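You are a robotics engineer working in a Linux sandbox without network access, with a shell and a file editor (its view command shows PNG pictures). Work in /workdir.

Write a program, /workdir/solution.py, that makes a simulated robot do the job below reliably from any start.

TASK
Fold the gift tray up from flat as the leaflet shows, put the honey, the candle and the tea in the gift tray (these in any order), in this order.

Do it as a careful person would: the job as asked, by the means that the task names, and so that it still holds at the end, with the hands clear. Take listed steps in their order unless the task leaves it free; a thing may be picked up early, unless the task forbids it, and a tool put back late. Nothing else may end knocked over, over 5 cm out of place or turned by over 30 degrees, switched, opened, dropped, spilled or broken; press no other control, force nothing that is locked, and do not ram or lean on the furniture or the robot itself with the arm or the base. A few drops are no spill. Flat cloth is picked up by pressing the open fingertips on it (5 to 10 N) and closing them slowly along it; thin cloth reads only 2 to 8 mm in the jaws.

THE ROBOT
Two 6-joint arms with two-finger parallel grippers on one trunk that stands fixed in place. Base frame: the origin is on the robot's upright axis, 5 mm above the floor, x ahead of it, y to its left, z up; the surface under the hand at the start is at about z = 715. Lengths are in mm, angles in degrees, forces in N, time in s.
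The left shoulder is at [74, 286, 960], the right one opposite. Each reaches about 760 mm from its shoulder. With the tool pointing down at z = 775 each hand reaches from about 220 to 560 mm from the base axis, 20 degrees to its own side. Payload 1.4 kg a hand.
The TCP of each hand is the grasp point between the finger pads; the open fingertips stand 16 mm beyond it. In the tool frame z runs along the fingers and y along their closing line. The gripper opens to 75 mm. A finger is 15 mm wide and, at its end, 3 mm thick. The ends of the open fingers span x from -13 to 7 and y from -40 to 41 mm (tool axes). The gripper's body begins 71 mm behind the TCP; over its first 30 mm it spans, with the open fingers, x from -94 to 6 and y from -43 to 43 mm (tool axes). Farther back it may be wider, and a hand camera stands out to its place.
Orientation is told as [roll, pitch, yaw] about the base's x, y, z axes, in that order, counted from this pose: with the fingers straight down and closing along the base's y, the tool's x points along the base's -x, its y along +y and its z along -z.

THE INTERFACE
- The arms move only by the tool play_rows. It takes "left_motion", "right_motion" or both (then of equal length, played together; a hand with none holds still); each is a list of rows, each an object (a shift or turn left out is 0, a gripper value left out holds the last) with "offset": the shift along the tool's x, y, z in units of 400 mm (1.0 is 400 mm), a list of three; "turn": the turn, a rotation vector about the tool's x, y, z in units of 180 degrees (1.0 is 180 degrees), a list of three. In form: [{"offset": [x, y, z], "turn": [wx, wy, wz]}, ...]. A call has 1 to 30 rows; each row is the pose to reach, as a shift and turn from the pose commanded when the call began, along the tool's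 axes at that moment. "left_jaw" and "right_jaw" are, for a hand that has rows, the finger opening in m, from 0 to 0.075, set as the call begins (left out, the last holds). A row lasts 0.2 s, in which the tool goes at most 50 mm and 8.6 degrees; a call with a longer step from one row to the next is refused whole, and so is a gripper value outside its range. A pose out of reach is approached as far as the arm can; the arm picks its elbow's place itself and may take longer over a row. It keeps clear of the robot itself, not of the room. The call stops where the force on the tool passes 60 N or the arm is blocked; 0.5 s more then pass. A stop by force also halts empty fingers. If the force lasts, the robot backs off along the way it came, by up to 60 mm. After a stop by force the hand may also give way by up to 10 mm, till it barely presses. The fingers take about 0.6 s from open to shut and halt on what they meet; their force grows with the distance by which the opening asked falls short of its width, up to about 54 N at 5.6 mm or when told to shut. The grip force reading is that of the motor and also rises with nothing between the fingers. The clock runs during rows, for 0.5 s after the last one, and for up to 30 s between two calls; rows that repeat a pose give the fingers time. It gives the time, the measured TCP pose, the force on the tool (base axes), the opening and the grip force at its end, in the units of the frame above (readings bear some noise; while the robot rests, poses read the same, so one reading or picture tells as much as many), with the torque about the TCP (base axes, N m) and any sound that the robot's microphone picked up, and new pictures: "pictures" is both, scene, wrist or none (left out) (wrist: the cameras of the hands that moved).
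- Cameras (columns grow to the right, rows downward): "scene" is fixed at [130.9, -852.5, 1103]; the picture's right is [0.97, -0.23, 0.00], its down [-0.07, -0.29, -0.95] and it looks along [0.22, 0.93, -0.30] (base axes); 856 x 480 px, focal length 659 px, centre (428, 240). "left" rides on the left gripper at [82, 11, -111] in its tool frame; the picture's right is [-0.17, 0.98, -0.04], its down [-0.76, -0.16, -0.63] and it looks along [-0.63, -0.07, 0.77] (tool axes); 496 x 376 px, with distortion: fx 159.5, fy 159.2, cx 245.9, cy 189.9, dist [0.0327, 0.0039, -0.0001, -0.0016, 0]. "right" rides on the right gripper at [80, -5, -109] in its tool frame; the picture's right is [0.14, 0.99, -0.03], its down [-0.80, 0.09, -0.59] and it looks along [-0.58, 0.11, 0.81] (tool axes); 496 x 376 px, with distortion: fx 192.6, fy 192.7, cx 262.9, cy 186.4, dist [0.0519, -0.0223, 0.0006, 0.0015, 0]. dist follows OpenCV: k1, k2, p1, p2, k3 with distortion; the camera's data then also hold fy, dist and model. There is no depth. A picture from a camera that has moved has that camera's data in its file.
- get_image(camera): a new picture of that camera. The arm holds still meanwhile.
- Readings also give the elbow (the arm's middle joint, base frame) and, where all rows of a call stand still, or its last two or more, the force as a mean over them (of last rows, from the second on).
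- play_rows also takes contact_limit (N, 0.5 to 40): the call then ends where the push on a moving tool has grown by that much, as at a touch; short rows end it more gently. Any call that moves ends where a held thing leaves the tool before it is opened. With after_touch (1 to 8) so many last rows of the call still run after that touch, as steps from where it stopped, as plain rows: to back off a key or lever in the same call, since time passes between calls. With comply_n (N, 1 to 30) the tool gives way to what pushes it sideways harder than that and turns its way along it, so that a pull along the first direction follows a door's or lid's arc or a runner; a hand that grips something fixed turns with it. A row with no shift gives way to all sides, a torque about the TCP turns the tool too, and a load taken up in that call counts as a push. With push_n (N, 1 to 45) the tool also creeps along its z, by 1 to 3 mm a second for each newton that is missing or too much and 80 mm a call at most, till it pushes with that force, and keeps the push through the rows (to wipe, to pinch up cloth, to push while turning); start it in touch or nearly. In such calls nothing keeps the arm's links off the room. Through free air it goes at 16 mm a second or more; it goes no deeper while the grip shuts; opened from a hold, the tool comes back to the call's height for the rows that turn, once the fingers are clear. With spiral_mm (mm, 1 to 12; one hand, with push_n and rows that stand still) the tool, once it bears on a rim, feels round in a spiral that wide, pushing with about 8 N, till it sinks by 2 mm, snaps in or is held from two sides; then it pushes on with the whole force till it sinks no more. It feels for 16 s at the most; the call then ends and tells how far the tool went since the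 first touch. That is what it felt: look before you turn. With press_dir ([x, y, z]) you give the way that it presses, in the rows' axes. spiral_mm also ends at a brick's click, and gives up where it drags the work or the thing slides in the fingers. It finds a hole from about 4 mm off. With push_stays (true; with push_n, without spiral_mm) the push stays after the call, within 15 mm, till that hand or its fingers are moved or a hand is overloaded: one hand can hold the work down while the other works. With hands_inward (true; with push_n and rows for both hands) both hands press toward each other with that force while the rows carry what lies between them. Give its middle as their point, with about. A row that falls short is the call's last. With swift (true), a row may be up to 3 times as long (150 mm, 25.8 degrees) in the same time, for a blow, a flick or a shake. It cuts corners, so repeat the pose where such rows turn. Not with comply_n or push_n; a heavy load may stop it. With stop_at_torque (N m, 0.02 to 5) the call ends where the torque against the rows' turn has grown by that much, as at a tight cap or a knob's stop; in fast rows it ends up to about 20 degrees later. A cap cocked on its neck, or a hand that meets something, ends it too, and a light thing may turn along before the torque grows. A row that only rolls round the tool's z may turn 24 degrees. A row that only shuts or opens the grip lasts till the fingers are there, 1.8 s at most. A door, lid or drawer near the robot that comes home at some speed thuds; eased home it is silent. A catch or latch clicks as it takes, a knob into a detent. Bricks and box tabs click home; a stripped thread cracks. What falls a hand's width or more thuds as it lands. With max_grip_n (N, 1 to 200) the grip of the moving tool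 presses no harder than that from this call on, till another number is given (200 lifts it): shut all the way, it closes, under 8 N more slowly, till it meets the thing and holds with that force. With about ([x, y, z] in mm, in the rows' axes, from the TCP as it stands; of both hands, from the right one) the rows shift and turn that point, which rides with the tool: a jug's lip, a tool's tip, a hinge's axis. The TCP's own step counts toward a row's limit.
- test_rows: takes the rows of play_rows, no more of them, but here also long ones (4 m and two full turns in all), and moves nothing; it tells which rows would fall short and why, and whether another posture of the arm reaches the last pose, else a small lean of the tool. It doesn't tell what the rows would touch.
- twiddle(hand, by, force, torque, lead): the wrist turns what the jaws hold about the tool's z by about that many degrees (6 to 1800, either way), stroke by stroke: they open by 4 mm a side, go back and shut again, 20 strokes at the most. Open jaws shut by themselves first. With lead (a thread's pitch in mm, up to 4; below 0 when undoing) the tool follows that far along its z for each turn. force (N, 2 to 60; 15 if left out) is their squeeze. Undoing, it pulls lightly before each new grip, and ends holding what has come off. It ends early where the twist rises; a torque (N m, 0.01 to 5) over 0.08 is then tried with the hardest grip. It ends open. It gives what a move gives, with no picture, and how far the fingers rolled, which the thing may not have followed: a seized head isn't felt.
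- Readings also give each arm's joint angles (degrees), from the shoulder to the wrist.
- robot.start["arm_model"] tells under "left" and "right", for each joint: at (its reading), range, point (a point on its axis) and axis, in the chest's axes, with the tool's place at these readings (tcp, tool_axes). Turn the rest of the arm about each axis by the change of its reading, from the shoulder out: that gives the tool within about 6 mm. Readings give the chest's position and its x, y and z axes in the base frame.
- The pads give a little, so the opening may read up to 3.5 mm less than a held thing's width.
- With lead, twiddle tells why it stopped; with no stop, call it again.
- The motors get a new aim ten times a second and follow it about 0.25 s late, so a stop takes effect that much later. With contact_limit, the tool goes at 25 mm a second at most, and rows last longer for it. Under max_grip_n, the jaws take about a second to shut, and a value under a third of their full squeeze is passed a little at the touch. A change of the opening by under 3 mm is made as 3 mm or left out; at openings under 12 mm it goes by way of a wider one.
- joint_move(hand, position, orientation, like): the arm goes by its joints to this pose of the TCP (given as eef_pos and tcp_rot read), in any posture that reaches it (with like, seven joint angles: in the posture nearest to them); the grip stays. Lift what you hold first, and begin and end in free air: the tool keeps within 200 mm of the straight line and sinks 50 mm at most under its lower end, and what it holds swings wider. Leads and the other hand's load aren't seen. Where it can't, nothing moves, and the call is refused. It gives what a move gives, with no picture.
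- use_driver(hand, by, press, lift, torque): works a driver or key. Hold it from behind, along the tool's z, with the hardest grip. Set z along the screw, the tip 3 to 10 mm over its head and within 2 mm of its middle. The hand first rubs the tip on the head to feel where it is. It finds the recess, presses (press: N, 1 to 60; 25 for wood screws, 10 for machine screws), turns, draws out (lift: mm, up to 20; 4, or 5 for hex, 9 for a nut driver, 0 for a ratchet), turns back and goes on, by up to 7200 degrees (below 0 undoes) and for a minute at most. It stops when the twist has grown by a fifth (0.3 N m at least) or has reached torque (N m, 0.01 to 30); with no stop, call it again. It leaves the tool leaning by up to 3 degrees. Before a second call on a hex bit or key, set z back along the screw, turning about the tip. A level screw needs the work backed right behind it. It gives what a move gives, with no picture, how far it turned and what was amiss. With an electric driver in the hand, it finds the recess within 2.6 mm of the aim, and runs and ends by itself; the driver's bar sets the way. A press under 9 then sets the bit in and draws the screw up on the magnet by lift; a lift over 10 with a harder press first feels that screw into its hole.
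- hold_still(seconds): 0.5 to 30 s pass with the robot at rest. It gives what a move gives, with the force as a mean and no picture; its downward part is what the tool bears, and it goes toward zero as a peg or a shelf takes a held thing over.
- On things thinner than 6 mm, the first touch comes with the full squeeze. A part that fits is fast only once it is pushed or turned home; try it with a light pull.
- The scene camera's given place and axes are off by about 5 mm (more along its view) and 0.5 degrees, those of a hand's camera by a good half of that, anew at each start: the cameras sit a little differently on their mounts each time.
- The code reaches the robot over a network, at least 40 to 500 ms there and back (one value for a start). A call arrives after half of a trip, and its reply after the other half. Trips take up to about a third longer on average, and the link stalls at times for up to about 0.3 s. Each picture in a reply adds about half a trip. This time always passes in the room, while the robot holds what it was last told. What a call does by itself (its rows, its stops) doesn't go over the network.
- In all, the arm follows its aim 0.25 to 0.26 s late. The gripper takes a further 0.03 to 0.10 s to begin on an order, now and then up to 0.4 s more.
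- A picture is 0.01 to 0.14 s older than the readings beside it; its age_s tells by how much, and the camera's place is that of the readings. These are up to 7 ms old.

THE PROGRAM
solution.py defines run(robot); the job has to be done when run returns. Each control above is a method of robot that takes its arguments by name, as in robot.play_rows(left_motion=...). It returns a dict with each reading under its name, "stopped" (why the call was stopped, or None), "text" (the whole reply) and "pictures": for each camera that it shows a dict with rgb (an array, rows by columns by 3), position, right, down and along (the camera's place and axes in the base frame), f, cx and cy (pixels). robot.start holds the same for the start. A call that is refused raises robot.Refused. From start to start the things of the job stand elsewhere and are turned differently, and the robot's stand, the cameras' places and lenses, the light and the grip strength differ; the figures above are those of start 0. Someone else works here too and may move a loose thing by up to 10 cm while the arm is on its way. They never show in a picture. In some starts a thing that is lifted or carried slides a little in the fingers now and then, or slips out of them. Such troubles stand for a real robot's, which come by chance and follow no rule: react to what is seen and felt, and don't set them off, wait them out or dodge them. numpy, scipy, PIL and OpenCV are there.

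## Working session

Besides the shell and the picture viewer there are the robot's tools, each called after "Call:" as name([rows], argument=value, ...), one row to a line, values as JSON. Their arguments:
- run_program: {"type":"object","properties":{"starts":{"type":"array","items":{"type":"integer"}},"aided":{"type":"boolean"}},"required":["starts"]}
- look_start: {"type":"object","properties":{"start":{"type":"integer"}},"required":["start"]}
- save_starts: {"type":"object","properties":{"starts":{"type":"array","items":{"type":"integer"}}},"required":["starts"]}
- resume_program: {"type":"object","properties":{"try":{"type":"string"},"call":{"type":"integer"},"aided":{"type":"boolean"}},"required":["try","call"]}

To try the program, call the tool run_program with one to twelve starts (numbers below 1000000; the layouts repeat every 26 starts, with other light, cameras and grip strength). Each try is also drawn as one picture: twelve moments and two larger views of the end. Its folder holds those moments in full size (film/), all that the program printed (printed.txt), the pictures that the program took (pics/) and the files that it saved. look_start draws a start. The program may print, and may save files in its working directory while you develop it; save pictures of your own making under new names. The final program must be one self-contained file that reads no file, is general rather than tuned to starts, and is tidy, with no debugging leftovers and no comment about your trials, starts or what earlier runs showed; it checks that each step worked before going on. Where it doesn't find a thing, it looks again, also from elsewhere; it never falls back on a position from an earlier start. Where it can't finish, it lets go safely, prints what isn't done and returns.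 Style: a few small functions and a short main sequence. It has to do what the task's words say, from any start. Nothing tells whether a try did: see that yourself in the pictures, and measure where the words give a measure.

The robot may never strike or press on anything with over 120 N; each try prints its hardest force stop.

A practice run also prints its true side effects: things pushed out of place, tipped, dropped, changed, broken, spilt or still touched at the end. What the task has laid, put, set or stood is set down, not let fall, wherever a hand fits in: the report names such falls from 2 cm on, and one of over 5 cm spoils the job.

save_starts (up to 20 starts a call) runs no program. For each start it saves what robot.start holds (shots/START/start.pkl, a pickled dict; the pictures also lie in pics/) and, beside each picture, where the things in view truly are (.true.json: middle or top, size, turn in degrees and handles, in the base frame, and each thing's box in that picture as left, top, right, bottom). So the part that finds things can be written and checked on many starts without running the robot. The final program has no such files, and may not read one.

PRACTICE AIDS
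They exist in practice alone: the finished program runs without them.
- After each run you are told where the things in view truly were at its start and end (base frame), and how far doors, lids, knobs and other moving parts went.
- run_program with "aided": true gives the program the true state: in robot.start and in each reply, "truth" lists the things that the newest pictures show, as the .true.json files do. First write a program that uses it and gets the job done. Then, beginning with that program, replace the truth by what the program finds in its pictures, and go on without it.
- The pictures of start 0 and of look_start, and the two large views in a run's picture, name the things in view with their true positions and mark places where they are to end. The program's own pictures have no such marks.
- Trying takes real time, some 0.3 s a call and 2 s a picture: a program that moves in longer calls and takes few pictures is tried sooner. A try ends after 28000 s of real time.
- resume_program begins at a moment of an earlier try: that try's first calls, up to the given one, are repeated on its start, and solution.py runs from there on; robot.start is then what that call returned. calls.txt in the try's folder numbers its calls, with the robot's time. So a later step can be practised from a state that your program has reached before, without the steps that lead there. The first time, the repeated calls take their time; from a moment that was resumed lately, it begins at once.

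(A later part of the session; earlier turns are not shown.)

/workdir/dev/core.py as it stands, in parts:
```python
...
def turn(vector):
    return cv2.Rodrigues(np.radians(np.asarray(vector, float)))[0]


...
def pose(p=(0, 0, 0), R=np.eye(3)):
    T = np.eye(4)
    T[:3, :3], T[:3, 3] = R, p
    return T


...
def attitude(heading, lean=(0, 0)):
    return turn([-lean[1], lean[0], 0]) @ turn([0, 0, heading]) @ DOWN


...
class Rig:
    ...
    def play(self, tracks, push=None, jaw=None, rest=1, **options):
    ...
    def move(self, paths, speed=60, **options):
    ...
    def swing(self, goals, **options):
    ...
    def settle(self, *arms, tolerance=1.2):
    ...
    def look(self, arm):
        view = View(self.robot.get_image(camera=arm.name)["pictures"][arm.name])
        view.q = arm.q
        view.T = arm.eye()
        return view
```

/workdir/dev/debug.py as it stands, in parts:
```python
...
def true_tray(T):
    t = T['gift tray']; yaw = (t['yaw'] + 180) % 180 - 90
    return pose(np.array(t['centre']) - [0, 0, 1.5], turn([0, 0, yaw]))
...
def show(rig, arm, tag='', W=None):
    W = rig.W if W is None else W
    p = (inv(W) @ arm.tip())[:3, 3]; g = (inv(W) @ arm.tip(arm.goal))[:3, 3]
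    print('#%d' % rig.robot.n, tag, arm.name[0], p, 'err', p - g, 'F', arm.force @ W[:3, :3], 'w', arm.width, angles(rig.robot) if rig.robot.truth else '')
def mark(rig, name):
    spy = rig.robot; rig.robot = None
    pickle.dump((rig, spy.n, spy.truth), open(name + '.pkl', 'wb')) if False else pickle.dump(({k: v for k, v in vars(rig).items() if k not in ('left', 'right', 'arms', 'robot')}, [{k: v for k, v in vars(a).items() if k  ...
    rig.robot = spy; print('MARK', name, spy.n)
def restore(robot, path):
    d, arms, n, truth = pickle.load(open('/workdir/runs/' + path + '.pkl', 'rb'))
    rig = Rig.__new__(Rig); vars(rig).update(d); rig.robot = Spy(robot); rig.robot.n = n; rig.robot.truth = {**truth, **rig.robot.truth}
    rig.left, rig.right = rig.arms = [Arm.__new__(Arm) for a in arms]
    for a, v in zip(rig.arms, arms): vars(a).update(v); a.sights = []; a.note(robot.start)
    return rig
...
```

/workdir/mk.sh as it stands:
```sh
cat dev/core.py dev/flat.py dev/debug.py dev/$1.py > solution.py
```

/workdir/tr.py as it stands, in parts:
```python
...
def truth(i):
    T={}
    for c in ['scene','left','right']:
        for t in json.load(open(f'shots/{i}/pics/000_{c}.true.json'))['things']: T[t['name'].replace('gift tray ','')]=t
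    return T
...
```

```bash
cd /workdir && head -18 runs/015_start25/printed.txt | cut -c1-230
```

```text
cal 0.49469773255532346
[ 0.5  0.3  0.8 -3.4  0.9 -1.6 -4.9 -0.9  3.6  0.3  0.1 -0.1 -2.7 -0.1 -0.5  0.3  0.1  0.4] [ 0.1 -0.2  0.6  1.3  1.1 -0.   9.4  1.6 -2.   0.2  0.3  0.  -2.   3.9 -9.2  0.1  0.   0.1]
MARK cal 21
#27 down r [-92.6 -41.2  -0.6] err [-2.1 -1.2 -0.9] F [-0.3 -0.9  1.7] w 75.0 tray [416, -82, 717] -7 tilt 0 
#28 press r [-96.3 -43.6  -4.6] err [-5.8 -3.6 -5. ] F [-0.2  1.7 29.5] w 74.8 tray [416, -82, 717] -7 tilt 0 
#29 grip 14.4 r [-90.9 -41.9  -3.4] err [-4.4 -1.9 -4. ] F [-3.5  2.7 26.9] w 64.5 tray [414, -82, 717] -7 tilt 0 
#30 roll 7.6 r [-86.  -42.9   9.7] err [-3.1 -2.9 -4.4] F [ 0.1  1.9 21. ] w 61.3 tray [414, -82, 717] -7 tilt 0 FW=30
#31 open r [-93.  -42.5  15.5] err [-5.3 -2.5 -0.6] F [2.4 2.8 6. ] w 74.8 tray [414, -82, 717] -7 tilt 0 FW=9
#32 back r [-97.5 -43.4  -3.2] err [-7.1 -3.4 -3.6] F [-0.4  2.8 21.9] w 75.0 tray [414, -82, 717] -7 tilt 0 FW=9
#33 grip 13.7 r [-92.7 -43.2  -3.4] err [-6.3 -3.2 -3.9] F [-2.9  2.2 23.5] w 62.6 tray [412, -82, 717] -7 tilt 0 FW=9
#34 roll 12.2 r [-91.4 -46.    8.8] err [-9.4 -6.  -4.9] F [ 0.8  3.7 20.5] w 48.7 tray [415, -82, 717] -6 tilt 0 FW=32
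#35 open r [-101.9  -49.2   16.6] err [-14.1  -9.2   0.5] F [2.1 1.9 5.6] w 74.5 tray [416, -89, 717] -7 tilt 0 FW=12 ROW=0
#36 back r [-107.5  -50.7   -1.7] err [-17.  -10.7  -2.1] F [-0.8  1.4 22.9] w 74.5 tray [415, -89, 728] -7 tilt 10 FW=12 LOW=2 ROW=2
#37 grip 14.6 r [-95.7 -50.7  -3.1] err [ -9.2 -10.7  -3.6] F [-2.9  2.4 25. ] w 49.6 tray [414, -88, 729] -6 tilt 11 FW=11 LOW=2 ROW=2
#38 roll 10.8 r [-90.5 -51.8   8.9] err [-14.5 -11.8  -2.4] F [-1.4  3.2 19.9] w 48.7 tray [416, -89, 717] -7 tilt 0 FW=28 LOW=1 ROW=1
#39 open r [-102.2  -49.3   16.6] err [-14.5  -9.3   0.5] F [2.3 1.8 4.7] w 74.5 tray [415, -89, 717] -7 tilt 0 FW=12 LOW=0 ROW=0
#40 back r [-107.6  -55.9   -2. ] err [-17.1 -15.9  -2.3] F [-0.7  0.9 21.7] w 74.5 tray [414, -89, 729] -7 tilt 10 FW=11 LOW=2 ROW=2
#41 grip 13.7 r [-95.8 -57.1  -2.7] err [ -9.4 -17.1  -3.3] F [-1.1  1.5 25.4] w 49.4 tray [414, -89, 729] -7 tilt 11 FW=11 LOW=2 ROW=2
```

```bash
cd /workdir && cat > dev/e10.py <<'EOF'
def hold(rig, arm, p, heading, lean, P=30):
    H = rig.W @ pose((*p, 3), attitude(heading, lean))
    rig.swing({arm: pose((0, 0, 80)) @ H}, jaw={arm: 0}, max_grip_n=20)
    rig.move({arm: [pose((0, 0, 10)) @ H]}); rig.move({arm: [H]}, speed=25)
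    rig.play({arm: [arm.goal]}, push={arm: (0, 0, -P)}, rest=2); show(rig, arm, 'hold')

def raise_wall(rig, arm, Hf, heading, a0, side, f=4):
    # Hf: frame at the hinge, x inward
    A = lambda a: attitude(heading, (a, side))
    def at(t, a, w=75, r=53.5, s=9):
        t = np.radians(t)
        return Hf @ pose((-r * np.cos(t), 0, r * np.sin(t)), turn([0, a, 0])) @ pose((w / 2, 0, -s), A(0))
    F = lambda t, f, n: {arm: Hf[:3, :3] @ turn([0, t, 0]) @ [n, 0, f]}
    s = 53.5 * np.sin(np.radians(a0)) - 1
    rig.swing({arm: pose((0, 0, 70)) @ at(a0, -10, r=62, s=s)}, jaw={arm: 75})
    rig.move({arm: [pose((0, 0, 10)) @ at(a0, -10, r=62, s=s)]}); rig.look(arm)
    rig.move({arm: [at(a0, -10, r=60, s=s), at(a0, -10, s=s)]}, speed=25); show(rig, arm, 'down')
    rig.play({arm: [arm.goal]}, push=F(a0, 0, 3)); show(rig, arm, 'pre')
    for t in (25, 40, 55, 70):
        rig.move({arm: [at(t, -10, s=s)]}, push=F(t, f * min(1, (t - a0) / 20), 3), speed=30); show(rig, arm, t)
    rig.move({arm: [Hf @ pose((0, 0, 14), A(0))]}, jaw={arm: 0}, max_grip_n=30, speed=30); show(rig, arm, 'shut')
    rig.move({arm: [Hf @ pose((0, 0, 1.5), turn([0, 22, 0])) @ pose((0, 0, 12), A(0))]}, speed=60); show(rig, arm, 'over')
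    rig.move({arm: [Hf @ pose((0, 0, 18), A(0))]}, jaw={arm: 45}); show(rig, arm, 'open')
    rig.move({arm: [Hf @ pose((0, 0, 80), A(0))]}); show(rig, arm, 'off')

def run(robot):
    rig = restore(robot, '015_start25/back'); L, R = rig.arms
    W = rig.W = true_tray(rig.robot.truth)
    rig.swing({R: W @ pose((-50, -70, 90), attitude(90, (0, -15)))})
    hold(rig, L, (0, 75), 0, (-10, 28))
    raise_wall(rig, R, W @ pose((-66.5, -30, 0)), 90, 12, -12)
    W = rig.W = true_tray(rig.robot.truth)
    raise_wall(rig, R, W @ pose((66.5, -30, 0), turn([0, 0, 180])), -90, 6.4, 12)
    rig.look(R)
    mark(rig, 'walls')
EOF
sh mk.sh e10
```

```text
(no output)
```

Call:
resume_program(try="015_start25", call=69, aided=true)

```text
start 25: the program ran to its end; ended at 174 s after 32 calls; force stops 0; side effects: gift is still touched; picture: runs/016_start25/film.png
truly, at the start (base frame, mm): gift tray middle [416.0, -82.0, 717.0], turned -97.0 degrees; honey middle [543.0, 363.0, 746.0], turned 72.0 degrees; gift tray inside top [420.0, -82.0, 718.0], turned -97.0 degrees; candle middle [591.0, -423.0, 749.0], turned -9.0 degrees; tea middle [265.0, -357.0, 752.0], turned -104.0 degrees; gift tray right front ear middle [309.0, -199.0, 717.0], turned to 0.0 degrees (shut 90.0, open 0.0); gift tray left front ear middle [340.0, 58.0, 717.0], turned to 0.0 degrees (shut 90.0, open 0.0); gift tray right inner wall middle [393.0, -269.0, 717.0], turned to 0.0 degrees (shut 90.0, open 0.0); gift tray right wall top middle [396.0, -240.0, 717.0], turned to 0.0 degrees (shut 90.0, open 0.0); gift tray right outer wall middle [400.0, -211.0, 717.0], turned to 0.0 degrees (shut 90.0, open 0.0); gift tray front wall middle [323.0, -70.0, 717.0], turned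 to 0.0 degrees (shut 90.0, open 0.0); gift tray left outer wall middle [431.0, 47.0, 717.0], turned to 0.0 degrees (shut 90.0, open 0.0); gift tray left wall top middle [435.0, 77.0, 717.0], turned to 0.0 degrees (shut 90.0, open 0.0); gift tray left inner wall middle [438.0, 106.0, 717.0], turned to 0.0 degrees (shut 90.0, open 0.0); gift tray right back ear middle [491.0, -221.0, 717.0], turned to 0.0 degrees (shut 90.0, open 0.0); gift tray back wall middle [508.0, -93.0, 717.0], turned to 0.0 degrees (shut 90.0, open 0.0)
truly, at the end (base frame, mm): gift tray middle [389.0, -81.0, 717.0], turned -99.0 degrees; honey middle [543.0, 363.0, 746.0], turned 72.0 degrees; gift tray inside top [393.0, -82.0, 718.0], turned -99.0 degrees; candle middle [591.0, -423.0, 749.0], turned -9.0 degrees; tea middle [265.0, -357.0, 752.0], turned -104.0 degrees; gift tray left outer wall middle [410.0, 47.0, 717.0], turned to 0.7 degrees (shut 90.0, open 0.0); gift tray left wall top middle [415.0, 77.0, 717.0], turned to -0.0 degrees (shut 90.0, open 0.0); gift tray back wall middle [479.0, -96.0, 728.0], turned to 24.2 degrees (shut 90.0, open 0.0); gift tray left front ear middle [321.0, 61.0, 724.0], turned to 0.0 degrees (shut 90.0, open 0.0); gift tray left inner wall middle [420.0, 106.0, 718.0], turned to -0.0 degrees (shut 90.0, open 0.0); gift tray left back ear middle [499.0, 32.0, 727.0], turned to 0.3 degrees (shut 90.0, open 0.0); gift tray front wall middle [298.0, -66.0, 724.0], turned to 15.8 degrees (shut 90.0, open 0.0); gift tray right back ear middle [457.0, -223.0, 727.0], turned to 0.1 degrees (shut 90.0, open 0.0); gift tray right outer wall middle [368.0, -209.0, 717.0], turned to 0.2 degrees (shut 90.0, open 0.0); gift tray right wall top middle [364.0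, -239.0, 717.0], turned to -0.0 degrees (shut 90.0, open 0.0); gift tray right inner wall middle [359.0, -268.0, 717.0], turned to -0.0 degrees (shut 90.0, open 0.0)
truly, parts that move: gift tray right front ear turns from 90 (shut) to 0 (open) degrees: 0 at the start, 0 to 0.1 on the way, 0 at the end; gift tray left front ear turns from 90 (shut) to 0 (open) degrees: 0 at the start, 0 to 0 on the way, 0 at the end; gift tray right inner wall turns from 90 (shut) to 0 (open) degrees: 0 at the start, 0 to 0 on the way, -0 at the end; gift tray right wall top turns from 90 (shut) to 0 (open) degrees: 0 at the start, 0 to 0 on the way, -0 at the end; gift tray right outer wall turns from 90 (shut) to 0 (open) degrees: 0 at the start, 0 to 2.4 on the way, 0.2 at the end; gift tray front wall turns from 90 (shut) to 0 (open) degrees: 0 at the start, 0 to 32.3 on the way, 15.8 at the end; gift tray left outer wall turns from 90 (shut) to 0 (open) degrees: 0 at the start, 0 to 2.1 on the way, 0.7 at the end; gift tray left wall top turns from 90 (shut) to 0 (open) degrees: 0 at the start, 0 to 0 on the way, -0 at the end
.4 1.2] F [-1.4 -1.   2. ] w 75.0 tray [389, -77, 717] -8 tilt 0 BW=6 FW=12 LOW=0 ROW=0
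#79 pre r [-78.  -30.1   8.5] err [ 2.2 -0.1  0.8] F [-4.9 -1.3  1.7] w 75.0 tray [389, -77, 717] -8 tilt 0 BW=6 FW=12 LOW=0 ROW=0
#80 25 r [-72.1 -31.4  19.7] err [ 4.2 -1.4  0.5] F [-1.7  1.3 -4. ] w 75.0 tray [391, -78, 717] -8 tilt 0 BW=6 FW=23 LOW=0
#81 40 r [-50.7 -29.6  40.1] err [18.1  0.4  9.2] F [ 0.1  1.2 -1.8] w 75.0 tray [396, -80, 717] -6 tilt 0 BW=6 FW=15 LOW=0
#82 55 r [-38.2 -30.9  46.6] err [20.3 -0.9  6.2] F [-0.2 -0.  -2.1] w 75.0 tray [396, -80, 717] -6 tilt 0 BW=6 FW=15 LOW=0
#83 70 r [-28.1 -33.   52.5] err [18.  -3.   5.7] F [-2.2 -0.5  0.4] w 75.0 tray [396, -80, 717] -6 tilt 0 BW=6 FW=15 LOW=0
#84 shut r [-65.9 -31.1  13.6] err [ 0.6 -1.1 -0.4] F [-1.9 -1.4  1.2] w 14.9 tray [396, -80, 717] -6 tilt 0 BW=6 FW=15 LOW=0
#85 over r [-60.4 -31.   12.5] err [ 1.6 -1.  -0.2] F [-4.  -1.4  1.1] w 0.0 tray [396, -80, 717] -6 tilt 0 BW=6 FW=15 LOW=0
#86 open r [-68.3 -32.   16. ] err [-1.8 -2.  -2. ] F [ 1.9  1.2 -2. ] w 44.5 tray [396, -80, 717] -6 tilt 0 BW=6 FW=15 LOW=0
#87 off r [-67.1 -30.1  80.2] err [-0.6 -0.1  0.2] F [-0.3  0.1 -2.6] w 44.5 tray [396, -80, 717] -6 tilt 0 BW=6 FW=15 LOW=0
#91 down r [ 83.3 -29.4   5.9] err [ 1.4  0.6 -1.7] F [ 4.5  0.9 -1.6] w 74.5 tray [396, -80, 717] -6 tilt 0 BW=6 FW=15 LOW=0
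#92 pre r [ 81.7 -29.1   5.4] err [-0.1  0.9 -2.2] F [ 6.1  1.4 -0.3] w 74.8 tray [396, -80, 717] -6 tilt 0 BW=6 FW=15 LOW=0
#93 25 r [ 78.7 -28.7  17.5] err [ 1.5  1.3 -6.7] F [ 7.3  0.8 -3.1] w 75.0 tray [396, -80, 717] -6 tilt 0 BW=18 FW=15 LOW=0
#94 40 r [ 72.7 -31.7  24.6] err [  3.   -1.7 -11.4] F [ 8.6  0.2 -4.1] w 75.0 tray [394, -80, 717] -7 tilt 0 BW=27 FW=15 LOW=0
#95 55 r [ 66.8 -32.5  31.3] err [  7.4  -2.5 -14.2] F [ 9.8 -0.6 -4.1] w 75.0 tray [393, -81, 717] -7 tilt 0 BW=36 FW=15 LOW=0
#96 70 r [ 57.8 -32.6  39.7] err [ 10.8  -2.6 -12.2] F [ 8.9 -0.1 -2.5] w 75.0 tray [393, -81, 717] -7 tilt 0 BW=49 FW=15 LOW=0
#97 shut r [ 95.5 -35.1  21. ] err [29.  -5.1  7. ] F [ 6.3 -0.3  4.4] w 14.1 tray [389, -81, 717] -9 tilt 0 BW=32 FW=15 LOW=0
#98 over r [ 84.3 -34.5  36.7] err [22.3 -4.5 24. ] F [ 3.6 -1.3  6.4] w 10.5 tray [389, -81, 717] -9 tilt 0 BW=56 FW=15 LOW=0
#99 open r [ 67.3 -30.2  18.5] err [ 0.8 -0.2  0.5] F [-3.  -3.4  1.2] w 45.4 tray [389, -81, 717] -9 tilt 0 BW=24 FW=15 LOW=0
#100 off r [ 65.3 -30.   79.9] err [-1.2  0.  -0.1] F [-0.5  0.1 -2.3] w 45.4 tray [389, -81, 717] -9 tilt 0 BW=24 FW=15 LOW=0
MARK walls 101
```

```bash
cd /workdir && cat > dev/e9.py <<'EOF'
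def pinch_roll(rig, arm, Hf, heading, t0, P=40, G=12, roll=30, L=53.5):
    # Hf: frame at the hinge, x inward
    A = lambda a: attitude(heading, (a, 0))
    c, s = L * np.cos(np.radians(t0)), L * np.sin(np.radians(t0))
    d = min(20, 70 - c)
    def width(a):
        a = np.radians(a); k = np.clip((s + d * np.sin(a)) / L, 0, 1)
        return L * np.sqrt(1 - k * k) + d * np.cos(a)
    at = lambda a, w, z=0: Hf @ pose((d, 0, 3 + z), turn([0, a, 0])) @ pose((-w / 2, 0, 0), A(0))
    a0 = -2.5 if t0 < 5 else 0
    rig.swing({arm: at(a0, 75, 60)}, jaw={arm: 75})
    rig.move({arm: [at(a0, 75, 10)]}); rig.settle(arm)
    rig.move({arm: [at(a0, 75, -1)]}, speed=25)
    push = {arm: (0, 0, -P)}
    rig.play({arm: [arm.goal]}, push=push, rest=2); show(rig, arm, 'press')
    rig.move({arm: [at(a0, width(0), -1)]}, push=push, jaw={arm: 0}, max_grip_n=G, rest=5); show(rig, arm, 'grip %s' % rig.reply[arm.name + '_gripper_force'])
    rig.move({arm: [at(a, width(a), -1) for a in np.linspace(0, roll, 6)]}, push=push); show(rig, arm, 'roll %s' % rig.reply[arm.name + '_gripper_force'])
    rig.play({arm: [arm.goal]}, push={arm: (0, 0, -5)}, jaw={arm: min(75, arm.width + 30)}, rest=2); show(rig, arm, 'open')
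    rig.move({arm: [at(roll / 2, 50, 60)]}); rig.look(arm); show(rig, arm, 'off')

def run(robot):
    rig = restore(robot, '015_start25/cal'); L, R = rig.arms
    for name, H, heading in (('front wall', pose((-66.5, -40, 0)), 90), ('back wall', pose((66.5, -50, 0), turn([0, 0, 180])), -90)):
        for k in range(5):
            W = rig.W = true_tray(rig.robot.truth); t = rig.robot.truth[name]['now']
            if t > 75: break
            pinch_roll(rig, R, W @ H, heading, t, G=12 if t < 5 else 10)
    mark(rig, 'walls')
EOF
sh mk.sh e9
```

```text
(no output)
```

Call:
resume_program(try="015_start25", call=21, aided=true)

```text
start 25: the program ran to its end; ended at 227 s after 117 calls; force stops 0; side effects: none; picture: runs/017_start25/film.png
truly, at the start (base frame, mm): gift tray middle [416.0, -82.0, 717.0], turned -97.0 degrees; honey middle [543.0, 363.0, 746.0], turned 72.0 degrees; gift tray inside top [420.0, -82.0, 718.0], turned -97.0 degrees; candle middle [591.0, -423.0, 749.0], turned -9.0 degrees; tea middle [265.0, -357.0, 752.0], turned -104.0 degrees; gift tray right front ear middle [309.0, -199.0, 717.0], turned to 0.0 degrees (shut 90.0, open 0.0); gift tray left front ear middle [340.0, 58.0, 717.0], turned to 0.0 degrees (shut 90.0, open 0.0); gift tray right inner wall middle [393.0, -269.0, 717.0], turned to 0.0 degrees (shut 90.0, open 0.0); gift tray right wall top middle [396.0, -240.0, 717.0], turned to 0.0 degrees (shut 90.0, open 0.0); gift tray right outer wall middle [400.0, -211.0, 717.0], turned to 0.0 degrees (shut 90.0, open 0.0); gift tray front wall middle [323.0, -70.0, 717.0], turned to 0.0 degrees (shut 90.0, open 0.0); gift tray left outer wall middle [431.0, 47.0, 717.0], turned to 0.0 degrees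 (shut 90.0, open 0.0); gift tray left wall top middle [435.0, 77.0, 717.0], turned to 0.0 degrees (shut 90.0, open 0.0); gift tray left inner wall middle [438.0, 106.0, 717.0], turned to 0.0 degrees (shut 90.0, open 0.0); gift tray right back ear middle [491.0, -221.0, 717.0], turned to 0.0 degrees (shut 90.0, open 0.0); gift tray back wall middle [508.0, -93.0, 717.0], turned to 0.0 degrees (shut 90.0, open 0.0)
truly, at the end (base frame, mm): gift tray middle [350.0, -106.0, 717.0], turned -94.0 degrees; honey middle [543.0, 363.0, 746.0], turned 72.0 degrees; gift tray inside top [354.0, -106.0, 718.0], turned -94.0 degrees; candle middle [591.0, -423.0, 749.0], turned -9.0 degrees; tea middle [265.0, -357.0, 752.0], turned -104.0 degrees; gift tray back wall middle [427.0, -111.0, 741.0], turned to 65.9 degrees (shut 90.0, open 0.0); gift tray right back ear middle [418.0, -240.0, 740.0], turned to 0.0 degrees (shut 90.0, open 0.0); gift tray right outer wall middle [342.0, -236.0, 717.0], turned to 0.0 degrees (shut 90.0, open 0.0); gift tray right wall top middle [340.0, -266.0, 717.0], turned to -0.0 degrees (shut 90.0, open 0.0); gift tray right inner wall middle [338.0, -295.0, 717.0], turned to -0.0 degrees (shut 90.0, open 0.0); gift tray front wall middle [270.0, -101.0, 740.0], turned to 59.2 degrees (shut 90.0, open 0.0); gift tray left inner wall middle [363.0, 83.0, 717.0], turned to 0.0 degrees (shut 90.0, open 0.0); gift tray right front ear middle [262.0, -230.0, 738.0], turned to 0.0 degrees (shut 90.0, open 0.0); gift tray left back ear middle [435.0, 18.0, 740.0], turned to 0.0 degrees (shut 90.0, open 0.0); gift tray left wall top middle [361.0, 53.0, 717.0], turned to -0.0 degrees (shut 90.0, open 0.0); gift tray left outer wall middle [359.0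, 24.0, 717.0], turned to 0.0 degrees (shut 90.0, open 0.0)
truly, parts that move: gift tray right front ear turns from 90 (shut) to 0 (open) degrees: 0 at the start, 0 to 0 on the way, 0 at the end; gift tray left front ear turns from 90 (shut) to 0 (open) degrees: 0 at the start, 0 to 0 on the way, 0 at the end; gift tray right inner wall turns from 90 (shut) to 0 (open) degrees: 0 at the start, 0 to 0 on the way, -0 at the end; gift tray right wall top turns from 90 (shut) to 0 (open) degrees: 0 at the start, 0 to 0 on the way, -0 at the end; gift tray right outer wall turns from 90 (shut) to 0 (open) degrees: 0 at the start, 0 to 0.1 on the way, 0 at the end; gift tray front wall turns from 90 (shut) to 0 (open) degrees: 0 at the start, 0 to 118.6 on the way, 59.2 at the end; gift tray left outer wall turns from 90 (shut) to 0 (open) degrees: 0 at the start, 0 to 0.3 on the way, 0 at the end; gift tray left wall top turns from 90 (shut) to 0 (open) degrees: 0 at the start, 0 to 0 on the way, -0 at the end
3.2] err [-10.4  -2.  -15.2] F [ 5.6  4.  37.5] w 74.3 tray [388, -114, 717] 0 tilt 0 BW=14 FW=59
#98 grip 10.7 r [ 73.8 -50.5 -11.1] err [ -9.5  -0.5 -13.1] F [ 7.   2.8 29.2] w 71.4 tray [388, -114, 717] 0 tilt 0 BW=15 FW=59
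#99 roll 8.9 r [ 61.9 -49.3   4.5] err [-14.4   0.7 -13.6] F [-3.6 -3.3 42.3] w 63.8 tray [388, -114, 717] 0 tilt 0 BW=57 FW=59
#100 open r [ 74.6 -48.5  21.1] err [-1.7  1.5  3. ] F [-1.2 -2.   2.5] w 74.5 tray [387, -114, 717] 0 tilt 0 BW=25 FW=59
#102 off r [ 75.1 -50.   69.7] err [2.5 0.  0.2] F [-0.9 -0.3 -1.2] w 74.8 tray [385, -114, 717] -1 tilt 0 BW=25 FW=59
#109 press r [ 74.4 -51.3 -13.3] err [ -9.6  -1.3 -15.3] F [ 3.9  2.3 36.4] w 74.1 tray [385, -114, 717] -1 tilt 0 BW=25 FW=59
#110 grip 6.2 r [ 72.2 -49.  -10.5] err [ -8.5   1.  -12.5] F [ 7.6  1.6 29.5] w 69.5 tray [385, -114, 717] -1 tilt 0 BW=26 FW=59
#111 roll 1.1 r [ 55.6 -49.4   1.8] err [-16.7   0.6 -15.1] F [-4.8 -2.9 37.6] w 48.9 tray [385, -114, 717] -1 tilt 0 BW=83 FW=59
#112 open r [ 73.6 -48.1  21.8] err [1.3 1.9 4.9] F [ 0.2 -1.3  2.9] w 74.5 tray [383, -113, 717] -1 tilt 0 BW=40 FW=59
#114 off r [ 72.5 -49.7  72.2] err [1.9 0.3 2.7] F [-0.1 -0.4 -1.8] w 75.0 tray [380, -113, 717] -1 tilt 0 BW=40 FW=59
#121 press r [ 75.7 -51.8 -12.6] err [ -8.3  -1.8 -14.6] F [ 7.9  3.7 35.3] w 74.1 tray [380, -113, 717] -1 tilt 0 BW=40 FW=59
#122 grip 3.7 r [ 47.8 -49.9 -11.1] err [-29.    0.1 -13.1] F [ 5.3  1.7 31.8] w 23.5 tray [377, -113, 717] -1 tilt 0 BW=81 FW=59
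#123 roll 6.4 r [ 41.2 -50.3  -5.1] err [-25.3  -0.3 -18.7] F [-5.4 -1.7 40.2] w 18.7 tray [377, -113, 717] -1 tilt 0 BW=118 FW=59
#124 open r [ 62.8 -49.   14.6] err [-3.8  1.   1. ] F [-0.4 -1.1  2. ] w 48.5 tray [377, -113, 717] -1 tilt 0 BW=83 FW=59
#126 off r [ 74.  -50.6  70.7] err [ 3.3 -0.6  1.2] F [-0.2  0.3 -1.4] w 48.5 tray [367, -110, 717] -3 tilt 0 BW=59 FW=59
#133 press r [ 74.  -51.1 -12. ] err [-10.   -1.1 -14. ] F [ 5.8  2.4 34.7] w 73.9 tray [367, -110, 717] -3 tilt 0 BW=59 FW=59
#134 grip 0.0 r [ 51.1 -50.8 -10.5] err [-19.2  -0.8 -12.5] F [ 4.9  0.7 29.2] w 39.9 tray [360, -110, 717] -2 tilt 0 BW=66 FW=59
#135 roll 6.0 r [ 36.4 -51.5  -5.1] err [-17.6  -1.5 -11.4] F [-6.6 -2.4 43.7] w 17.0 tray [360, -110, 717] -2 tilt 0 BW=126 FW=59
#136 open r [ 57.2 -49.   13.6] err [3.2 1.  7.3] F [-1.6 -1.6  7.7] w 46.8 tray [360, -110, 717] -2 tilt 0 BW=88 FW=59
#138 off r [ 72.8 -50.2  68.1] err [ 2.2 -0.2 -1.4] F [-0.4  1.  -1.1] w 47.0 tray [350, -106, 717] -4 tilt 0 BW=65 FW=59
MARK walls 138
```

```bash
cd /workdir && head -31 runs/017_start25/printed.txt | cut -c1-150
```

```text
#27 press r [-94.7 -43.7  -8.8] err [-7.2 -3.7 -9.2] F [-0.5  2.7 37.1] w 74.3 tray [416, -82, 717] -7 tilt 0 
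#28 grip 12.5 r [-92.9 -44.2  -8.3] err [-8.  -4.2 -8.8] F [-3.6  2.5 33.3] w 68.7 tray [414, -82, 717] -7 tilt 0 
#29 roll 0.0 r [-81.1 -49.3  10.1] err [-2.  -9.3 -8.7] F [ 2.4  3.3 24.7] w 53.8 tray [409, -85, 717] -6 tilt 0 FW=14
#30 open r [-90.1 -48.5  21.9] err [-11.   -8.5   3.1] F [2.9 2.4 6.7] w 74.3 tray [406, -88, 717] -6 tilt 0 FW=14
#32 off r [-74.9 -39.2  68.8] err [-0.8  0.8 -0.6] F [ 2.8  1.5 -1.5] w 74.8 tray [407, -88, 717] -6 tilt 0 FW=14
#39 press r [-92.1 -43.2  -7. ] err [-6.2 -3.2 -9. ] F [-3.3  1.8 35.4] w 74.3 tray [407, -88, 717] -6 tilt 0 FW=14
#40 grip 10.6 r [-89.8 -43.   -6.5] err [-6.4 -3.  -8.5] F [-3.7  2.3 31.5] w 69.3 tray [406, -88, 717] -6 tilt 0 FW=15
#41 roll 6.3 r [-79.8 -48.4  12.4] err [-3.5 -8.4 -5.7] F [ 1.9  5.  25.1] w 60.3 tray [404, -91, 717] -4 tilt 0 FW=55
#42 open r [-85.6 -46.6  21.9] err [-9.3 -6.6  3.8] F [2.9 2.6 7.2] w 74.5 tray [404, -92, 717] -4 tilt 0 FW=24
#44 off r [-71.2 -38.4  69.5] err [ 1.4  1.6 -0. ] F [2.4 1.9 0.6] w 75.0 tray [404, -93, 717] -4 tilt 0 FW=24
#49 press r [-90.9 -45.8  -7.3] err [-6.9 -5.8 -9.3] F [-2.8  1.5 34.1] w 74.8 tray [405, -93, 717] -4 tilt 0 FW=24
#50 grip 13.5 r [-86.8 -45.9  -7.1] err [-5.9 -5.9 -9.1] F [-3.3  2.5 31.3] w 66.6 tray [404, -93, 717] -4 tilt 0 FW=25
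#51 roll 4.8 r [-79.5 -51.   10.9] err [ -7.  -11.   -6.1] F [ 1.6  4.6 23.1] w 51.9 tray [401, -97, 717] -2 tilt 0 FW=67
#52 open r [-89.8 -49.7  22.5] err [-17.3  -9.7   5.5] F [1.2 3.2 5.1] w 74.3 tray [402, -98, 717] -2 tilt 0 FW=32
#54 off r [-70.1 -39.9  69.2] err [ 0.6  0.1 -0.3] F [ 3.2  1.2 -0.6] w 74.8 tray [404, -98, 717] -2 tilt 0 FW=32
#61 press r [-91.8 -44.1  -7.1] err [-7.8 -4.1 -9.1] F [-1.8  0.9 33.2] w 74.5 tray [404, -98, 717] -2 tilt 0 FW=32
#62 grip 8.1 r [-86.4 -44.6  -6.7] err [-7.2 -4.6 -8.7] F [-2.9  3.7 31.6] w 63.4 tray [403, -98, 717] -2 tilt 0 FW=32
#63 roll 3.9 r [-79.1 -49.8   9.4] err [-8.9 -9.8 -6.2] F [ 3.   3.8 24.9] w 45.6 tray [398, -102, 717] 0 tilt 0 FW=79
#64 open r [-91.  -49.6  23.1] err [-20.9  -9.6   7.5] F [1.5 2.1 6.2] w 74.1 tray [398, -104, 717] 0 tilt 0 FW=37
#66 off r [-70.7 -40.3  67.5] err [-0.1 -0.3 -2. ] F [ 2.7  1.4 -1.2] w 74.5 tray [401, -104, 717] 0 tilt 0 FW=37
#73 press r [-91.2 -43.2  -6.7] err [-7.2 -3.2 -8.7] F [-2.   1.6 32. ] w 74.3 tray [401, -104, 717] 0 tilt 0 FW=37
#74 grip 3.8 r [-80.7 -43.3  -6.6] err [-3.  -3.3 -8.6] F [-1.2  2.8 29. ] w 50.6 tray [400, -104, 717] 0 tilt 0 FW=52
#75 roll 0.0 r [-75.7 -51.4   1. ] err [ -7.6 -11.4 -13.5] F [ 3.8  3.3 20.9] w 11.1 tray [385, -112, 717] 2 tilt 0 FW=118
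#76 open r [-90.3 -50.5  15. ] err [-22.3 -10.5   0.6] F [1.9 0.5 3. ] w 40.9 tray [391, -114, 717] -1 tilt 0 FW=77
#78 off r [-68.7 -39.   71.7] err [1.9 1.  2.2] F [ 2.4  1.3 -1.2] w 40.9 tray [404, -113, 717] -1 tilt 0 FW=59
#85 press r [ 79.2 -49.8 -15. ] err [ -8.2   0.2 -15.4] F [-3.   1.1 34.8] w 74.5 tray [404, -113, 717] -1 tilt 0 FW=59
#86 grip 12.0 r [ 80.3 -47.  -10. ] err [ -4.7   3.  -10.5] F [ 8.6  2.2 28.3] w 69.7 tray [404, -113, 717] 0 tilt 0 FW=59
#87 roll 9.5 r [ 56.4 -48.8   3.5] err [-22.7   1.2 -15.3] F [-4.2 -2.1 42.5] w 64.0 tray [389, -114, 717] 0 tilt 0 BW=38 FW=59
#88 open r [ 69.3 -49.   20.4] err [-9.8  1.   1.6] F [-1.9 -1.3  4.4] w 75.0 tray [389, -114, 717] 0 tilt 0 BW=14 FW=59
#90 off r [ 76.  -49.3  71.1] err [1.9 0.7 1.7] F [-1.5 -1.2 -0.6] w 75.0 tray [389, -114, 717] 0 tilt 0 BW=14 FW=59
#97 press r [ 75.4 -52.  -13.2] err [-10.4  -2.  -15.2] F [ 5.6  4.  37.5] w 74.3 tray [388, -114, 717] 0 tilt 0 BW=14 FW=59
```

```bash
cd /workdir && cat > dev/e11.py <<'EOF'
def hold(rig, arm, p, heading, lean, P=30):
    H = rig.W @ pose((*p, 3), attitude(heading, lean))
    rig.swing({arm: pose((0, 0, 90)) @ H}, jaw={arm: 0}, max_grip_n=20)
    rig.look(arm)
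    rig.move({arm: [pose((0, 0, 10)) @ H]}); rig.move({arm: [H]}, speed=25)
    rig.play({arm: [arm.goal]}, push={arm: (0, 0, -P)}, rest=2); show(rig, arm, 'hold')

def over(rig, arm, Hf, A, t0, t1, wait=0, f=3, r=38, verbose=False):
    at = lambda t, z=0: Hf @ pose(turn([0, t, 0]) @ [-r, 0, -4] + [0, 0, 1.5 + z], A)
    F = lambda t, f: {arm: Hf[:3, :3] @ turn([0, t, 0]) @ [0, 0, f]}
    rig.swing({arm: at(t0 - 25, 60)}, jaw={arm: 0}, max_grip_n=20)
    rig.move({arm: [at(t0 - 25, 0), at(t0)]})
    for t in np.linspace(t0, t1, 6)[1:]:
        rig.move({arm: [at(t)]}, push=F(t, f), speed=40)
        if verbose or t == t1: show(rig, arm, int(t))
    if wait: rig.robot.hold_still(seconds=wait); show(rig, arm, 'waited')
    rig.move({arm: [at(t) for t in np.linspace(t1, t0 - 25, 6)] + [at(t0 - 25, 60)]}); show(rig, arm, 'off')

def run(robot):
    rig = restore(robot, '017_start25/walls'); L, R = rig.arms
    W = rig.W = true_tray(rig.robot.truth)
    rig.swing({R: W @ pose((50, -70, 90), attitude(90, (0, -15)))})
    hold(rig, L, (0, 78), 0, (0, 28))
    mark(rig, 'held')
    Hb = W @ pose((66.5, -35, 0), turn([0, 0, 180])); A = attitude(-90, (0, 12))
    over(rig, R, Hb, A, 66, 130, verbose=True)
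    over(rig, R, Hb, A, 66, 130, 30)
    over(rig, R, Hb, A, 66, 155, f=5)
    over(rig, R, Hb, A, 66, 178, f=8, verbose=True)
    rig.robot.hold_still(seconds=30); show(rig, R, 'waited')
    rig.look(R)
    mark(rig, 'end')
EOF
sh mk.sh e11
```

```text
(no output)
```

Call:
resume_program(try="017_start25", call=138, aided=true)

```text
start 25: the program ran to its end; ended at 356 s after 41 calls; force stops 0; side effects: gift is still touched; picture: runs/018_start25/film.png
truly, at the start (base frame, mm): gift tray middle [416.0, -82.0, 717.0], turned -97.0 degrees; honey middle [543.0, 363.0, 746.0], turned 72.0 degrees; gift tray inside top [420.0, -82.0, 718.0], turned -97.0 degrees; candle middle [591.0, -423.0, 749.0], turned -9.0 degrees; tea middle [265.0, -357.0, 752.0], turned -104.0 degrees; gift tray right front ear middle [309.0, -199.0, 717.0], turned to 0.0 degrees (shut 90.0, open 0.0); gift tray left front ear middle [340.0, 58.0, 717.0], turned to 0.0 degrees (shut 90.0, open 0.0); gift tray right inner wall middle [393.0, -269.0, 717.0], turned to 0.0 degrees (shut 90.0, open 0.0); gift tray right wall top middle [396.0, -240.0, 717.0], turned to 0.0 degrees (shut 90.0, open 0.0); gift tray right outer wall middle [400.0, -211.0, 717.0], turned to 0.0 degrees (shut 90.0, open 0.0); gift tray front wall middle [323.0, -70.0, 717.0], turned to 0.0 degrees (shut 90.0, open 0.0); gift tray left outer wall middle [431.0, 47.0, 717.0], turned to 0.0 degrees (shut 90.0, open 0.0); gift tray left wall top middle [435.0, 77.0, 717.0], turned to 0.0 degrees (shut 90.0, open 0.0); gift tray left inner wall middle [438.0, 106.0, 717.0], turned to 0.0 degrees (shut 90.0, open 0.0); gift tray right back ear middle [491.0, -221.0, 717.0], turned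 to 0.0 degrees (shut 90.0, open 0.0); gift tray back wall middle [508.0, -93.0, 717.0], turned to 0.0 degrees (shut 90.0, open 0.0)
truly, at the end (base frame, mm): gift tray middle [344.0, -108.0, 717.0], turned -98.0 degrees; honey middle [543.0, 363.0, 746.0], turned 72.0 degrees; gift tray inside top [348.0, -109.0, 718.0], turned -98.0 degrees; tea middle [265.0, -357.0, 752.0], turned -104.0 degrees; gift tray left outer wall middle [362.0, 20.0, 717.0], turned to 0.0 degrees (shut 90.0, open 0.0); gift tray left wall top middle [366.0, 50.0, 717.0], turned to -0.0 degrees (shut 90.0, open 0.0); gift tray back wall middle [421.0, -119.0, 741.0], turned to 65.8 degrees (shut 90.0, open 0.0); gift tray left front ear middle [283.0, 31.0, 738.0], turned to 0.0 degrees (shut 90.0, open 0.0); gift tray left back ear middle [442.0, 9.0, 738.0], turned to -9.6 degrees (shut 90.0, open 0.0); gift tray left inner wall middle [370.0, 79.0, 717.0], turned to 0.0 degrees (shut 90.0, open 0.0); gift tray front wall middle [265.0, -97.0, 740.0], turned to 59.1 degrees (shut 90.0, open 0.0); gift tray right back ear middle [403.0, -247.0, 740.0], turned to 0.0 degrees (shut 90.0, open 0.0); gift tray right outer wall middle [326.0, -237.0, 717.0], turned to 0.0 degrees (shut 90.0, open 0.0); gift tray right wall top middle [322.0, -267.0, 717.0], turned to -0.0 degrees (shut 90.0, open 0.0); gift tray right inner wall middle [318.0, -296.0, 717.0], turned to -0.0 degrees (shut 90.0, open 0.0); gift tray right front ear middle [248.0, -226.0, 738.0], turned to 0.0 degrees (shut 90.0, open 0.0)
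truly, parts that move: gift tray right front ear turns from 90 (shut) to 0 (open) degrees: 0 at the start, 0 to 0 on the way, 0 at the end; gift tray left front ear turns from 90 (shut) to 0 (open) degrees: 0 at the start, 0 to 0 on the way, 0 at the end; gift tray right inner wall turns from 90 (shut) to 0 (open) degrees: 0 at the start, 0 to 0 on the way, -0 at the end; gift tray right wall top turns from 90 (shut) to 0 (open) degrees: 0 at the start, 0 to 0 on the way, -0 at the end; gift tray right outer wall turns from 90 (shut) to 0 (open) degrees: 0 at the start, 0 to 0.1 on the way, 0 at the end; gift tray front wall turns from 90 (shut) to 0 (open) degrees: 0 at the start, 0 to 118.6 on the way, 59.1 at the end; gift tray left outer wall turns from 90 (shut) to 0 (open) degrees: 0 at the start, 0 to 0.3 on the way, 0 at the end; gift tray left wall top turns from 90 (shut) to 0 (open) degrees: 0 at the start, 0 to 0 on the way, -0 at the end
#144 hold l [-6.8 84.9 -9.1] err [ -6.8   6.9 -12.1] F [-1.3  3.8 32. ] w 0.0 tray [351, -107, 717] -4 tilt 0 BW=65 FW=59
MARK held 144
#147 78 r [ 81.7 -35.5  35. ] err [ 3.9 -0.5 -3. ] F [ 4.8 -1.1 -1.4] w 0.0 tray [351, -107, 717] -4 tilt 0 BW=81 FW=59 LBE=-4
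#148 91 r [ 78.6 -35.4  35.5] err [ 9.2 -0.4 -4.1] F [ 5.8 -0.3 -2. ] w 0.0 tray [351, -107, 717] -4 tilt 0 BW=83 FW=59 LBE=-8
#149 104 r [ 75.3 -35.8  35.8] err [14.3 -0.8 -3.5] F [ 6.7 -0.9 -1.6] w 0.0 tray [350, -107, 717] -4 tilt 0 BW=86 FW=59 LBE=-13
#150 117 r [ 73.4 -35.9  36.1] err [20.7 -0.9 -1. ] F [ 9.  -0.6  0.4] w 0.0 tray [350, -107, 717] -4 tilt 0 BW=88 FW=59 LBE=-15
#151 130 r [ 71.6 -36.   35.7] err [26.4 -1.   2.6] F [ 7.7 -1.7  1.2] w 0.0 tray [349, -107, 717] -5 tilt 0 BW=89 FW=59 LBE=-17
#152 off r [ 97.7 -35.9  82. ] err [-0.1 -0.9 -1.4] F [-0.9 -0.6 -1.3] w 0.0 tray [349, -107, 717] -5 tilt 0 BW=65 FW=59 LBE=-4
#159 130 r [ 69.4 -34.6  34.2] err [24.2  0.4  1.1] F [7.2 0.1 1. ] w 0.0 tray [348, -107, 717] -5 tilt 0 BW=90 FW=59 LBE=-17
#160 waited r [ 69.4 -34.6  34.2] err [24.2  0.4  1.1] F [7.2 0.1 1. ] w 0.0 tray [347, -108, 717] -6 tilt 0 BW=91 FW=59 LBE=-17
#161 off r [ 97.4 -35.6  82.7] err [-0.4 -0.6 -0.7] F [ 0.3  0.4 -2.2] w 0.0 tray [347, -108, 717] -6 tilt 0 BW=65 FW=59 LBE=-6
#168 155 r [ 66.6 -30.9  30. ] err [32.9  4.1  8.8] F [ 4.6 -1.5  8.9] w 0.0 tray [347, -108, 717] -6 tilt 0 BW=91 FW=59 LBE=-19
#169 off r [ 96.3 -36.   81.9] err [-1.5 -1.  -1.5] F [-0.5 -0.9 -1.9] w 0.0 tray [346, -108, 717] -7 tilt 0 BW=65 FW=59 LBE=-7
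#172 88 r [ 67.6 -32.5  34.3] err [-4.   2.5 -5.1] F [7.1 0.3 2.5] w 0.0 tray [346, -108, 717] -7 tilt 0 BW=87 FW=59 LBE=-9
#173 110 r [ 62.3 -32.4  34.4] err [ 5.5  2.6 -4.1] F [ 7.  -1.2  4.2] w 0.0 tray [345, -108, 717] -7 tilt 0 BW=92 FW=59 LBE=-16
#174 133 r [ 61.7 -32.3  33.8] err [18.3  2.7  1.9] F [ 7.8 -2.3  6.7] w 0.0 tray [345, -108, 717] -7 tilt 0 BW=92 FW=59 LBE=-17
#175 155 r [ 62.1 -30.5  25. ] err [28.6  4.5  4.2] F [ 5.  -1.4 10.2] w 0.0 tray [345, -108, 717] -7 tilt 0 BW=94 FW=59 LBE=-22
#176 178 r [ 68.  -29.5  15.2] err [39.4  5.5  8.3] F [ 5.7 -2.2 10.5] w 0.0 tray [345, -108, 717] -7 tilt 0 BW=95 FW=59 LBE=-24
#177 off r [ 96.4 -34.5  82.8] err [-1.4  0.5 -0.6] F [ 0.5  0.2 -1.7] w 0.0 tray [344, -108, 717] -8 tilt 0 BW=65 FW=59 LBE=-9
#178 waited r [ 96.4 -34.5  82.8] err [-1.4  0.5 -0.6] F [ 0.5  0.2 -1.7] w 0.0 tray [344, -108, 717] -8 tilt 0 BW=65 FW=59 LBE=-9
MARK end 179
```

```bash
cd /workdir && sed -i 's/hold(rig, L, (0, 78), 0, (0, 28))/hold(rig, L, (-15, 85), -90, (-12, 28))/; s/pose((66.5, -35, 0), turn(\[0, 0, 180\])); A = attitude(-90, (0, 12))/pose((66.5, -45, 0), turn([0, 0, 180])); A = attitude(-90, (-10, 15))/; s/f=3, r=38/f=5, r=40/; s/155, f=5/155, f=7/; s/178, f=8/178, f=10/' dev/e11.py && sh mk.sh e11
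```

```text
(no output)
```

Call:
resume_program(try="017_start25", call=138, aided=true)

```text
start 25: the program ran to its end; ended at 359 s after 41 calls; force stops 0; side effects: gift is still touched; picture: runs/019_start25/film.png
truly, at the start (base frame, mm): gift tray middle [416.0, -82.0, 717.0], turned -97.0 degrees; honey middle [543.0, 363.0, 746.0], turned 72.0 degrees; gift tray inside top [420.0, -82.0, 718.0], turned -97.0 degrees; candle middle [591.0, -423.0, 749.0], turned -9.0 degrees; tea middle [265.0, -357.0, 752.0], turned -104.0 degrees; gift tray right front ear middle [309.0, -199.0, 717.0], turned to 0.0 degrees (shut 90.0, open 0.0); gift tray left front ear middle [340.0, 58.0, 717.0], turned to 0.0 degrees (shut 90.0, open 0.0); gift tray right inner wall middle [393.0, -269.0, 717.0], turned to 0.0 degrees (shut 90.0, open 0.0); gift tray right wall top middle [396.0, -240.0, 717.0], turned to 0.0 degrees (shut 90.0, open 0.0); gift tray right outer wall middle [400.0, -211.0, 717.0], turned to 0.0 degrees (shut 90.0, open 0.0); gift tray front wall middle [323.0, -70.0, 717.0], turned to 0.0 degrees (shut 90.0, open 0.0); gift tray left outer wall middle [431.0, 47.0, 717.0], turned to 0.0 degrees (shut 90.0, open 0.0); gift tray left wall top middle [435.0, 77.0, 717.0], turned to 0.0 degrees (shut 90.0, open 0.0); gift tray left inner wall middle [438.0, 106.0, 717.0], turned to 0.0 degrees (shut 90.0, open 0.0); gift tray right back ear middle [491.0, -221.0, 717.0], turned to 0.0 degrees (shut 90.0, open 0.0); gift tray back wall middle [508.0, -93.0, 717.0], turned to 0.0 degrees (shut 90.0, open 0.0)
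truly, at the end (base frame, mm): gift tray middle [363.0, -121.0, 717.0], turned -94.0 degrees; honey middle [543.0, 363.0, 746.0], turned 72.0 degrees; gift tray inside top [367.0, -122.0, 718.0], turned -94.0 degrees; candle middle [591.0, -423.0, 749.0], turned -9.0 degrees; tea middle [265.0, -357.0, 752.0], turned -104.0 degrees; gift tray left outer wall middle [372.0, 8.0, 717.0], turned to 0.0 degrees (shut 90.0, open 0.0); gift tray left front ear middle [293.0, 13.0, 738.0], turned to 0.0 degrees (shut 90.0, open 0.0); gift tray left wall top middle [374.0, 38.0, 717.0], turned to -0.0 degrees (shut 90.0, open 0.0); gift tray back wall middle [446.0, -127.0, 738.0], turned to 51.9 degrees (shut 90.0, open 0.0); gift tray left inner wall middle [376.0, 68.0, 717.0], turned to 0.0 degrees (shut 90.0, open 0.0); gift tray left back ear middle [454.0, 2.0, 737.0], turned to 0.0 degrees (shut 90.0, open 0.0); gift tray front wall middle [283.0, -116.0, 740.0], turned to 59.1 degrees (shut 90.0, open 0.0); gift tray right back ear middle [436.0, -256.0, 737.0], turned to 0.0 degrees (shut 90.0, open 0.0); gift tray right outer wall middle [354.0, -251.0, 717.0], turned to 0.0 degrees (shut 90.0, open 0.0); gift tray right wall top middle [352.0, -281.0, 717.0], turned to -0.0 degrees (shut 90.0, open 0.0); gift tray right inner wall middle [350.0, -310.0, 717.0], turned to -0.0 degrees (shut 90.0, open 0.0)
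truly, parts that move: gift tray right front ear turns from 90 (shut) to 0 (open) degrees: 0 at the start, 0 to 0 on the way, 0 at the end; gift tray left front ear turns from 90 (shut) to 0 (open) degrees: 0 at the start, 0 to 0 on the way, 0 at the end; gift tray right inner wall turns from 90 (shut) to 0 (open) degrees: 0 at the start, 0 to 0 on the way, -0 at the end; gift tray right wall top turns from 90 (shut) to 0 (open) degrees: 0 at the start, 0 to 0 on the way, -0 at the end; gift tray right outer wall turns from 90 (shut) to 0 (open) degrees: 0 at the start, 0 to 0 on the way, 0 at the end; gift tray front wall turns from 90 (shut) to 0 (open) degrees: 0 at the start, 0 to 59.2 on the way, 59.1 at the end; gift tray left outer wall turns from 90 (shut) to 0 (open) degrees: 0 at the start, 0 to 0 on the way, 0 at the end; gift tray left wall top turns from 90 (shut) to 0 (open) degrees: 0 at the start, 0 to 0 on the way, -0 at the end
#144 hold l [-15.8  87.2  -6.2] err [-0.8  2.2 -9.2] F [-5.5  6.2 34.4] w 0.0 tray [358, -116, 717] -4 tilt 0 BW=65 FW=59
MARK held 144
#147 78 r [ 61.4 -40.   34.3] err [-16.8   5.   -5.6] F [ 3.7  1.8 -1.9] w 0.0 tray [360, -118, 717] -4 tilt 0 BW=53 FW=59
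#148 91 r [ 46.1 -42.   32.9] err [-23.3   3.   -8.7] F [ 4.3  0.6 -1.7] w 0.0 tray [360, -118, 717] -4 tilt 0 BW=53 FW=59
#149 104 r [ 34.9 -43.3  31.8] err [-25.5   1.7  -9.4] F [ 2.8  0.7 -0.9] w 0.0 tray [360, -118, 717] -4 tilt 0 BW=53 FW=59
#150 117 r [ 26.3 -45.2  28.2] err [-25.4  -0.2 -10.7] F [ 3.1  0.5 -1.5] w 0.0 tray [360, -118, 717] -4 tilt 0 BW=53 FW=59
#151 130 r [ 18.  -45.6  22.8] err [-25.8  -0.6 -11.9] F [ 2.6  0.6 -1.7] w 0.0 tray [360, -118, 717] -4 tilt 0 BW=53 FW=59
#152 off r [ 99.6 -46.1  85.3] err [ 0.3 -1.1  0.6] F [-0.4  0.9 -1.1] w 0.0 tray [360, -119, 717] -4 tilt 0 BW=52 FW=59
#159 130 r [ 19.4 -47.3  23.2] err [-24.4  -2.3 -11.5] F [ 3.6  0.4 -0.6] w 0.0 tray [361, -119, 717] -4 tilt 0 BW=52 FW=59
#160 waited r [ 19.4 -47.3  23.2] err [-24.4  -2.3 -11.5] F [ 3.6  0.4 -0.6] w 0.0 tray [362, -120, 717] -4 tilt 0 BW=52 FW=59
#161 off r [ 98.7 -45.4  83.8] err [-0.6 -0.4 -0.9] F [-0.5  0.5 -0.9] w 0.0 tray [362, -120, 717] -4 tilt 0 BW=52 FW=59
#168 155 r [  5.7 -48.4   7.5] err [-26.3  -3.4 -14.5] F [ 0.3 -0.7  0.7] w 0.0 tray [362, -120, 717] -4 tilt 0 BW=52 FW=59
#169 off r [ 98.  -47.   83.6] err [-1.3 -2.  -1.1] F [-0.7  0.5 -1.7] w 0.0 tray [362, -120, 717] -4 tilt 0 BW=51 FW=59
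#172 88 r [ 30.9 -42.1  28.2] err [-40.7   2.9 -13.2] F [ 3.   0.4 -1.4] w 0.0 tray [362, -120, 717] -4 tilt 0 BW=51 FW=59
#173 110 r [  7.6 -46.7  23.7] err [-48.4  -1.7 -16.7] F [ 4.1  0.6 -0.5] w 0.0 tray [362, -120, 717] -4 tilt 0 BW=51 FW=59
#174 133 r [ -4.8 -48.5  13.9] err [-46.8  -3.5 -19.5] F [ 2.4  1.1 -1.7] w 0.0 tray [362, -120, 717] -4 tilt 0 BW=51 FW=59
#175 155 r [ -8.3 -51.9   2.1] err [-40.   -6.9 -19.6] F [ 1.7  1.7 -0.3] w 0.0 tray [362, -120, 717] -4 tilt 0 BW=51 FW=59
#176 178 r [ -6.9 -52.6  -0.4] err [-33.6  -7.6  -7.3] F [0.2 0.7 9.6] w 0.0 tray [362, -120, 717] -4 tilt 0 BW=51 FW=59
#177 off r [ 98.3 -44.9  83.6] err [-1.   0.1 -1.1] F [-0.3 -0.1 -1.6] w 0.0 tray [363, -121, 717] -4 tilt 0 BW=51 FW=59
#178 waited r [ 98.3 -44.9  83.6] err [-1.   0.1 -1.1] F [-0.3 -0.1 -1.6] w 0.0 tray [363, -121, 717] -4 tilt 0 BW=51 FW=59
MARK end 179
```

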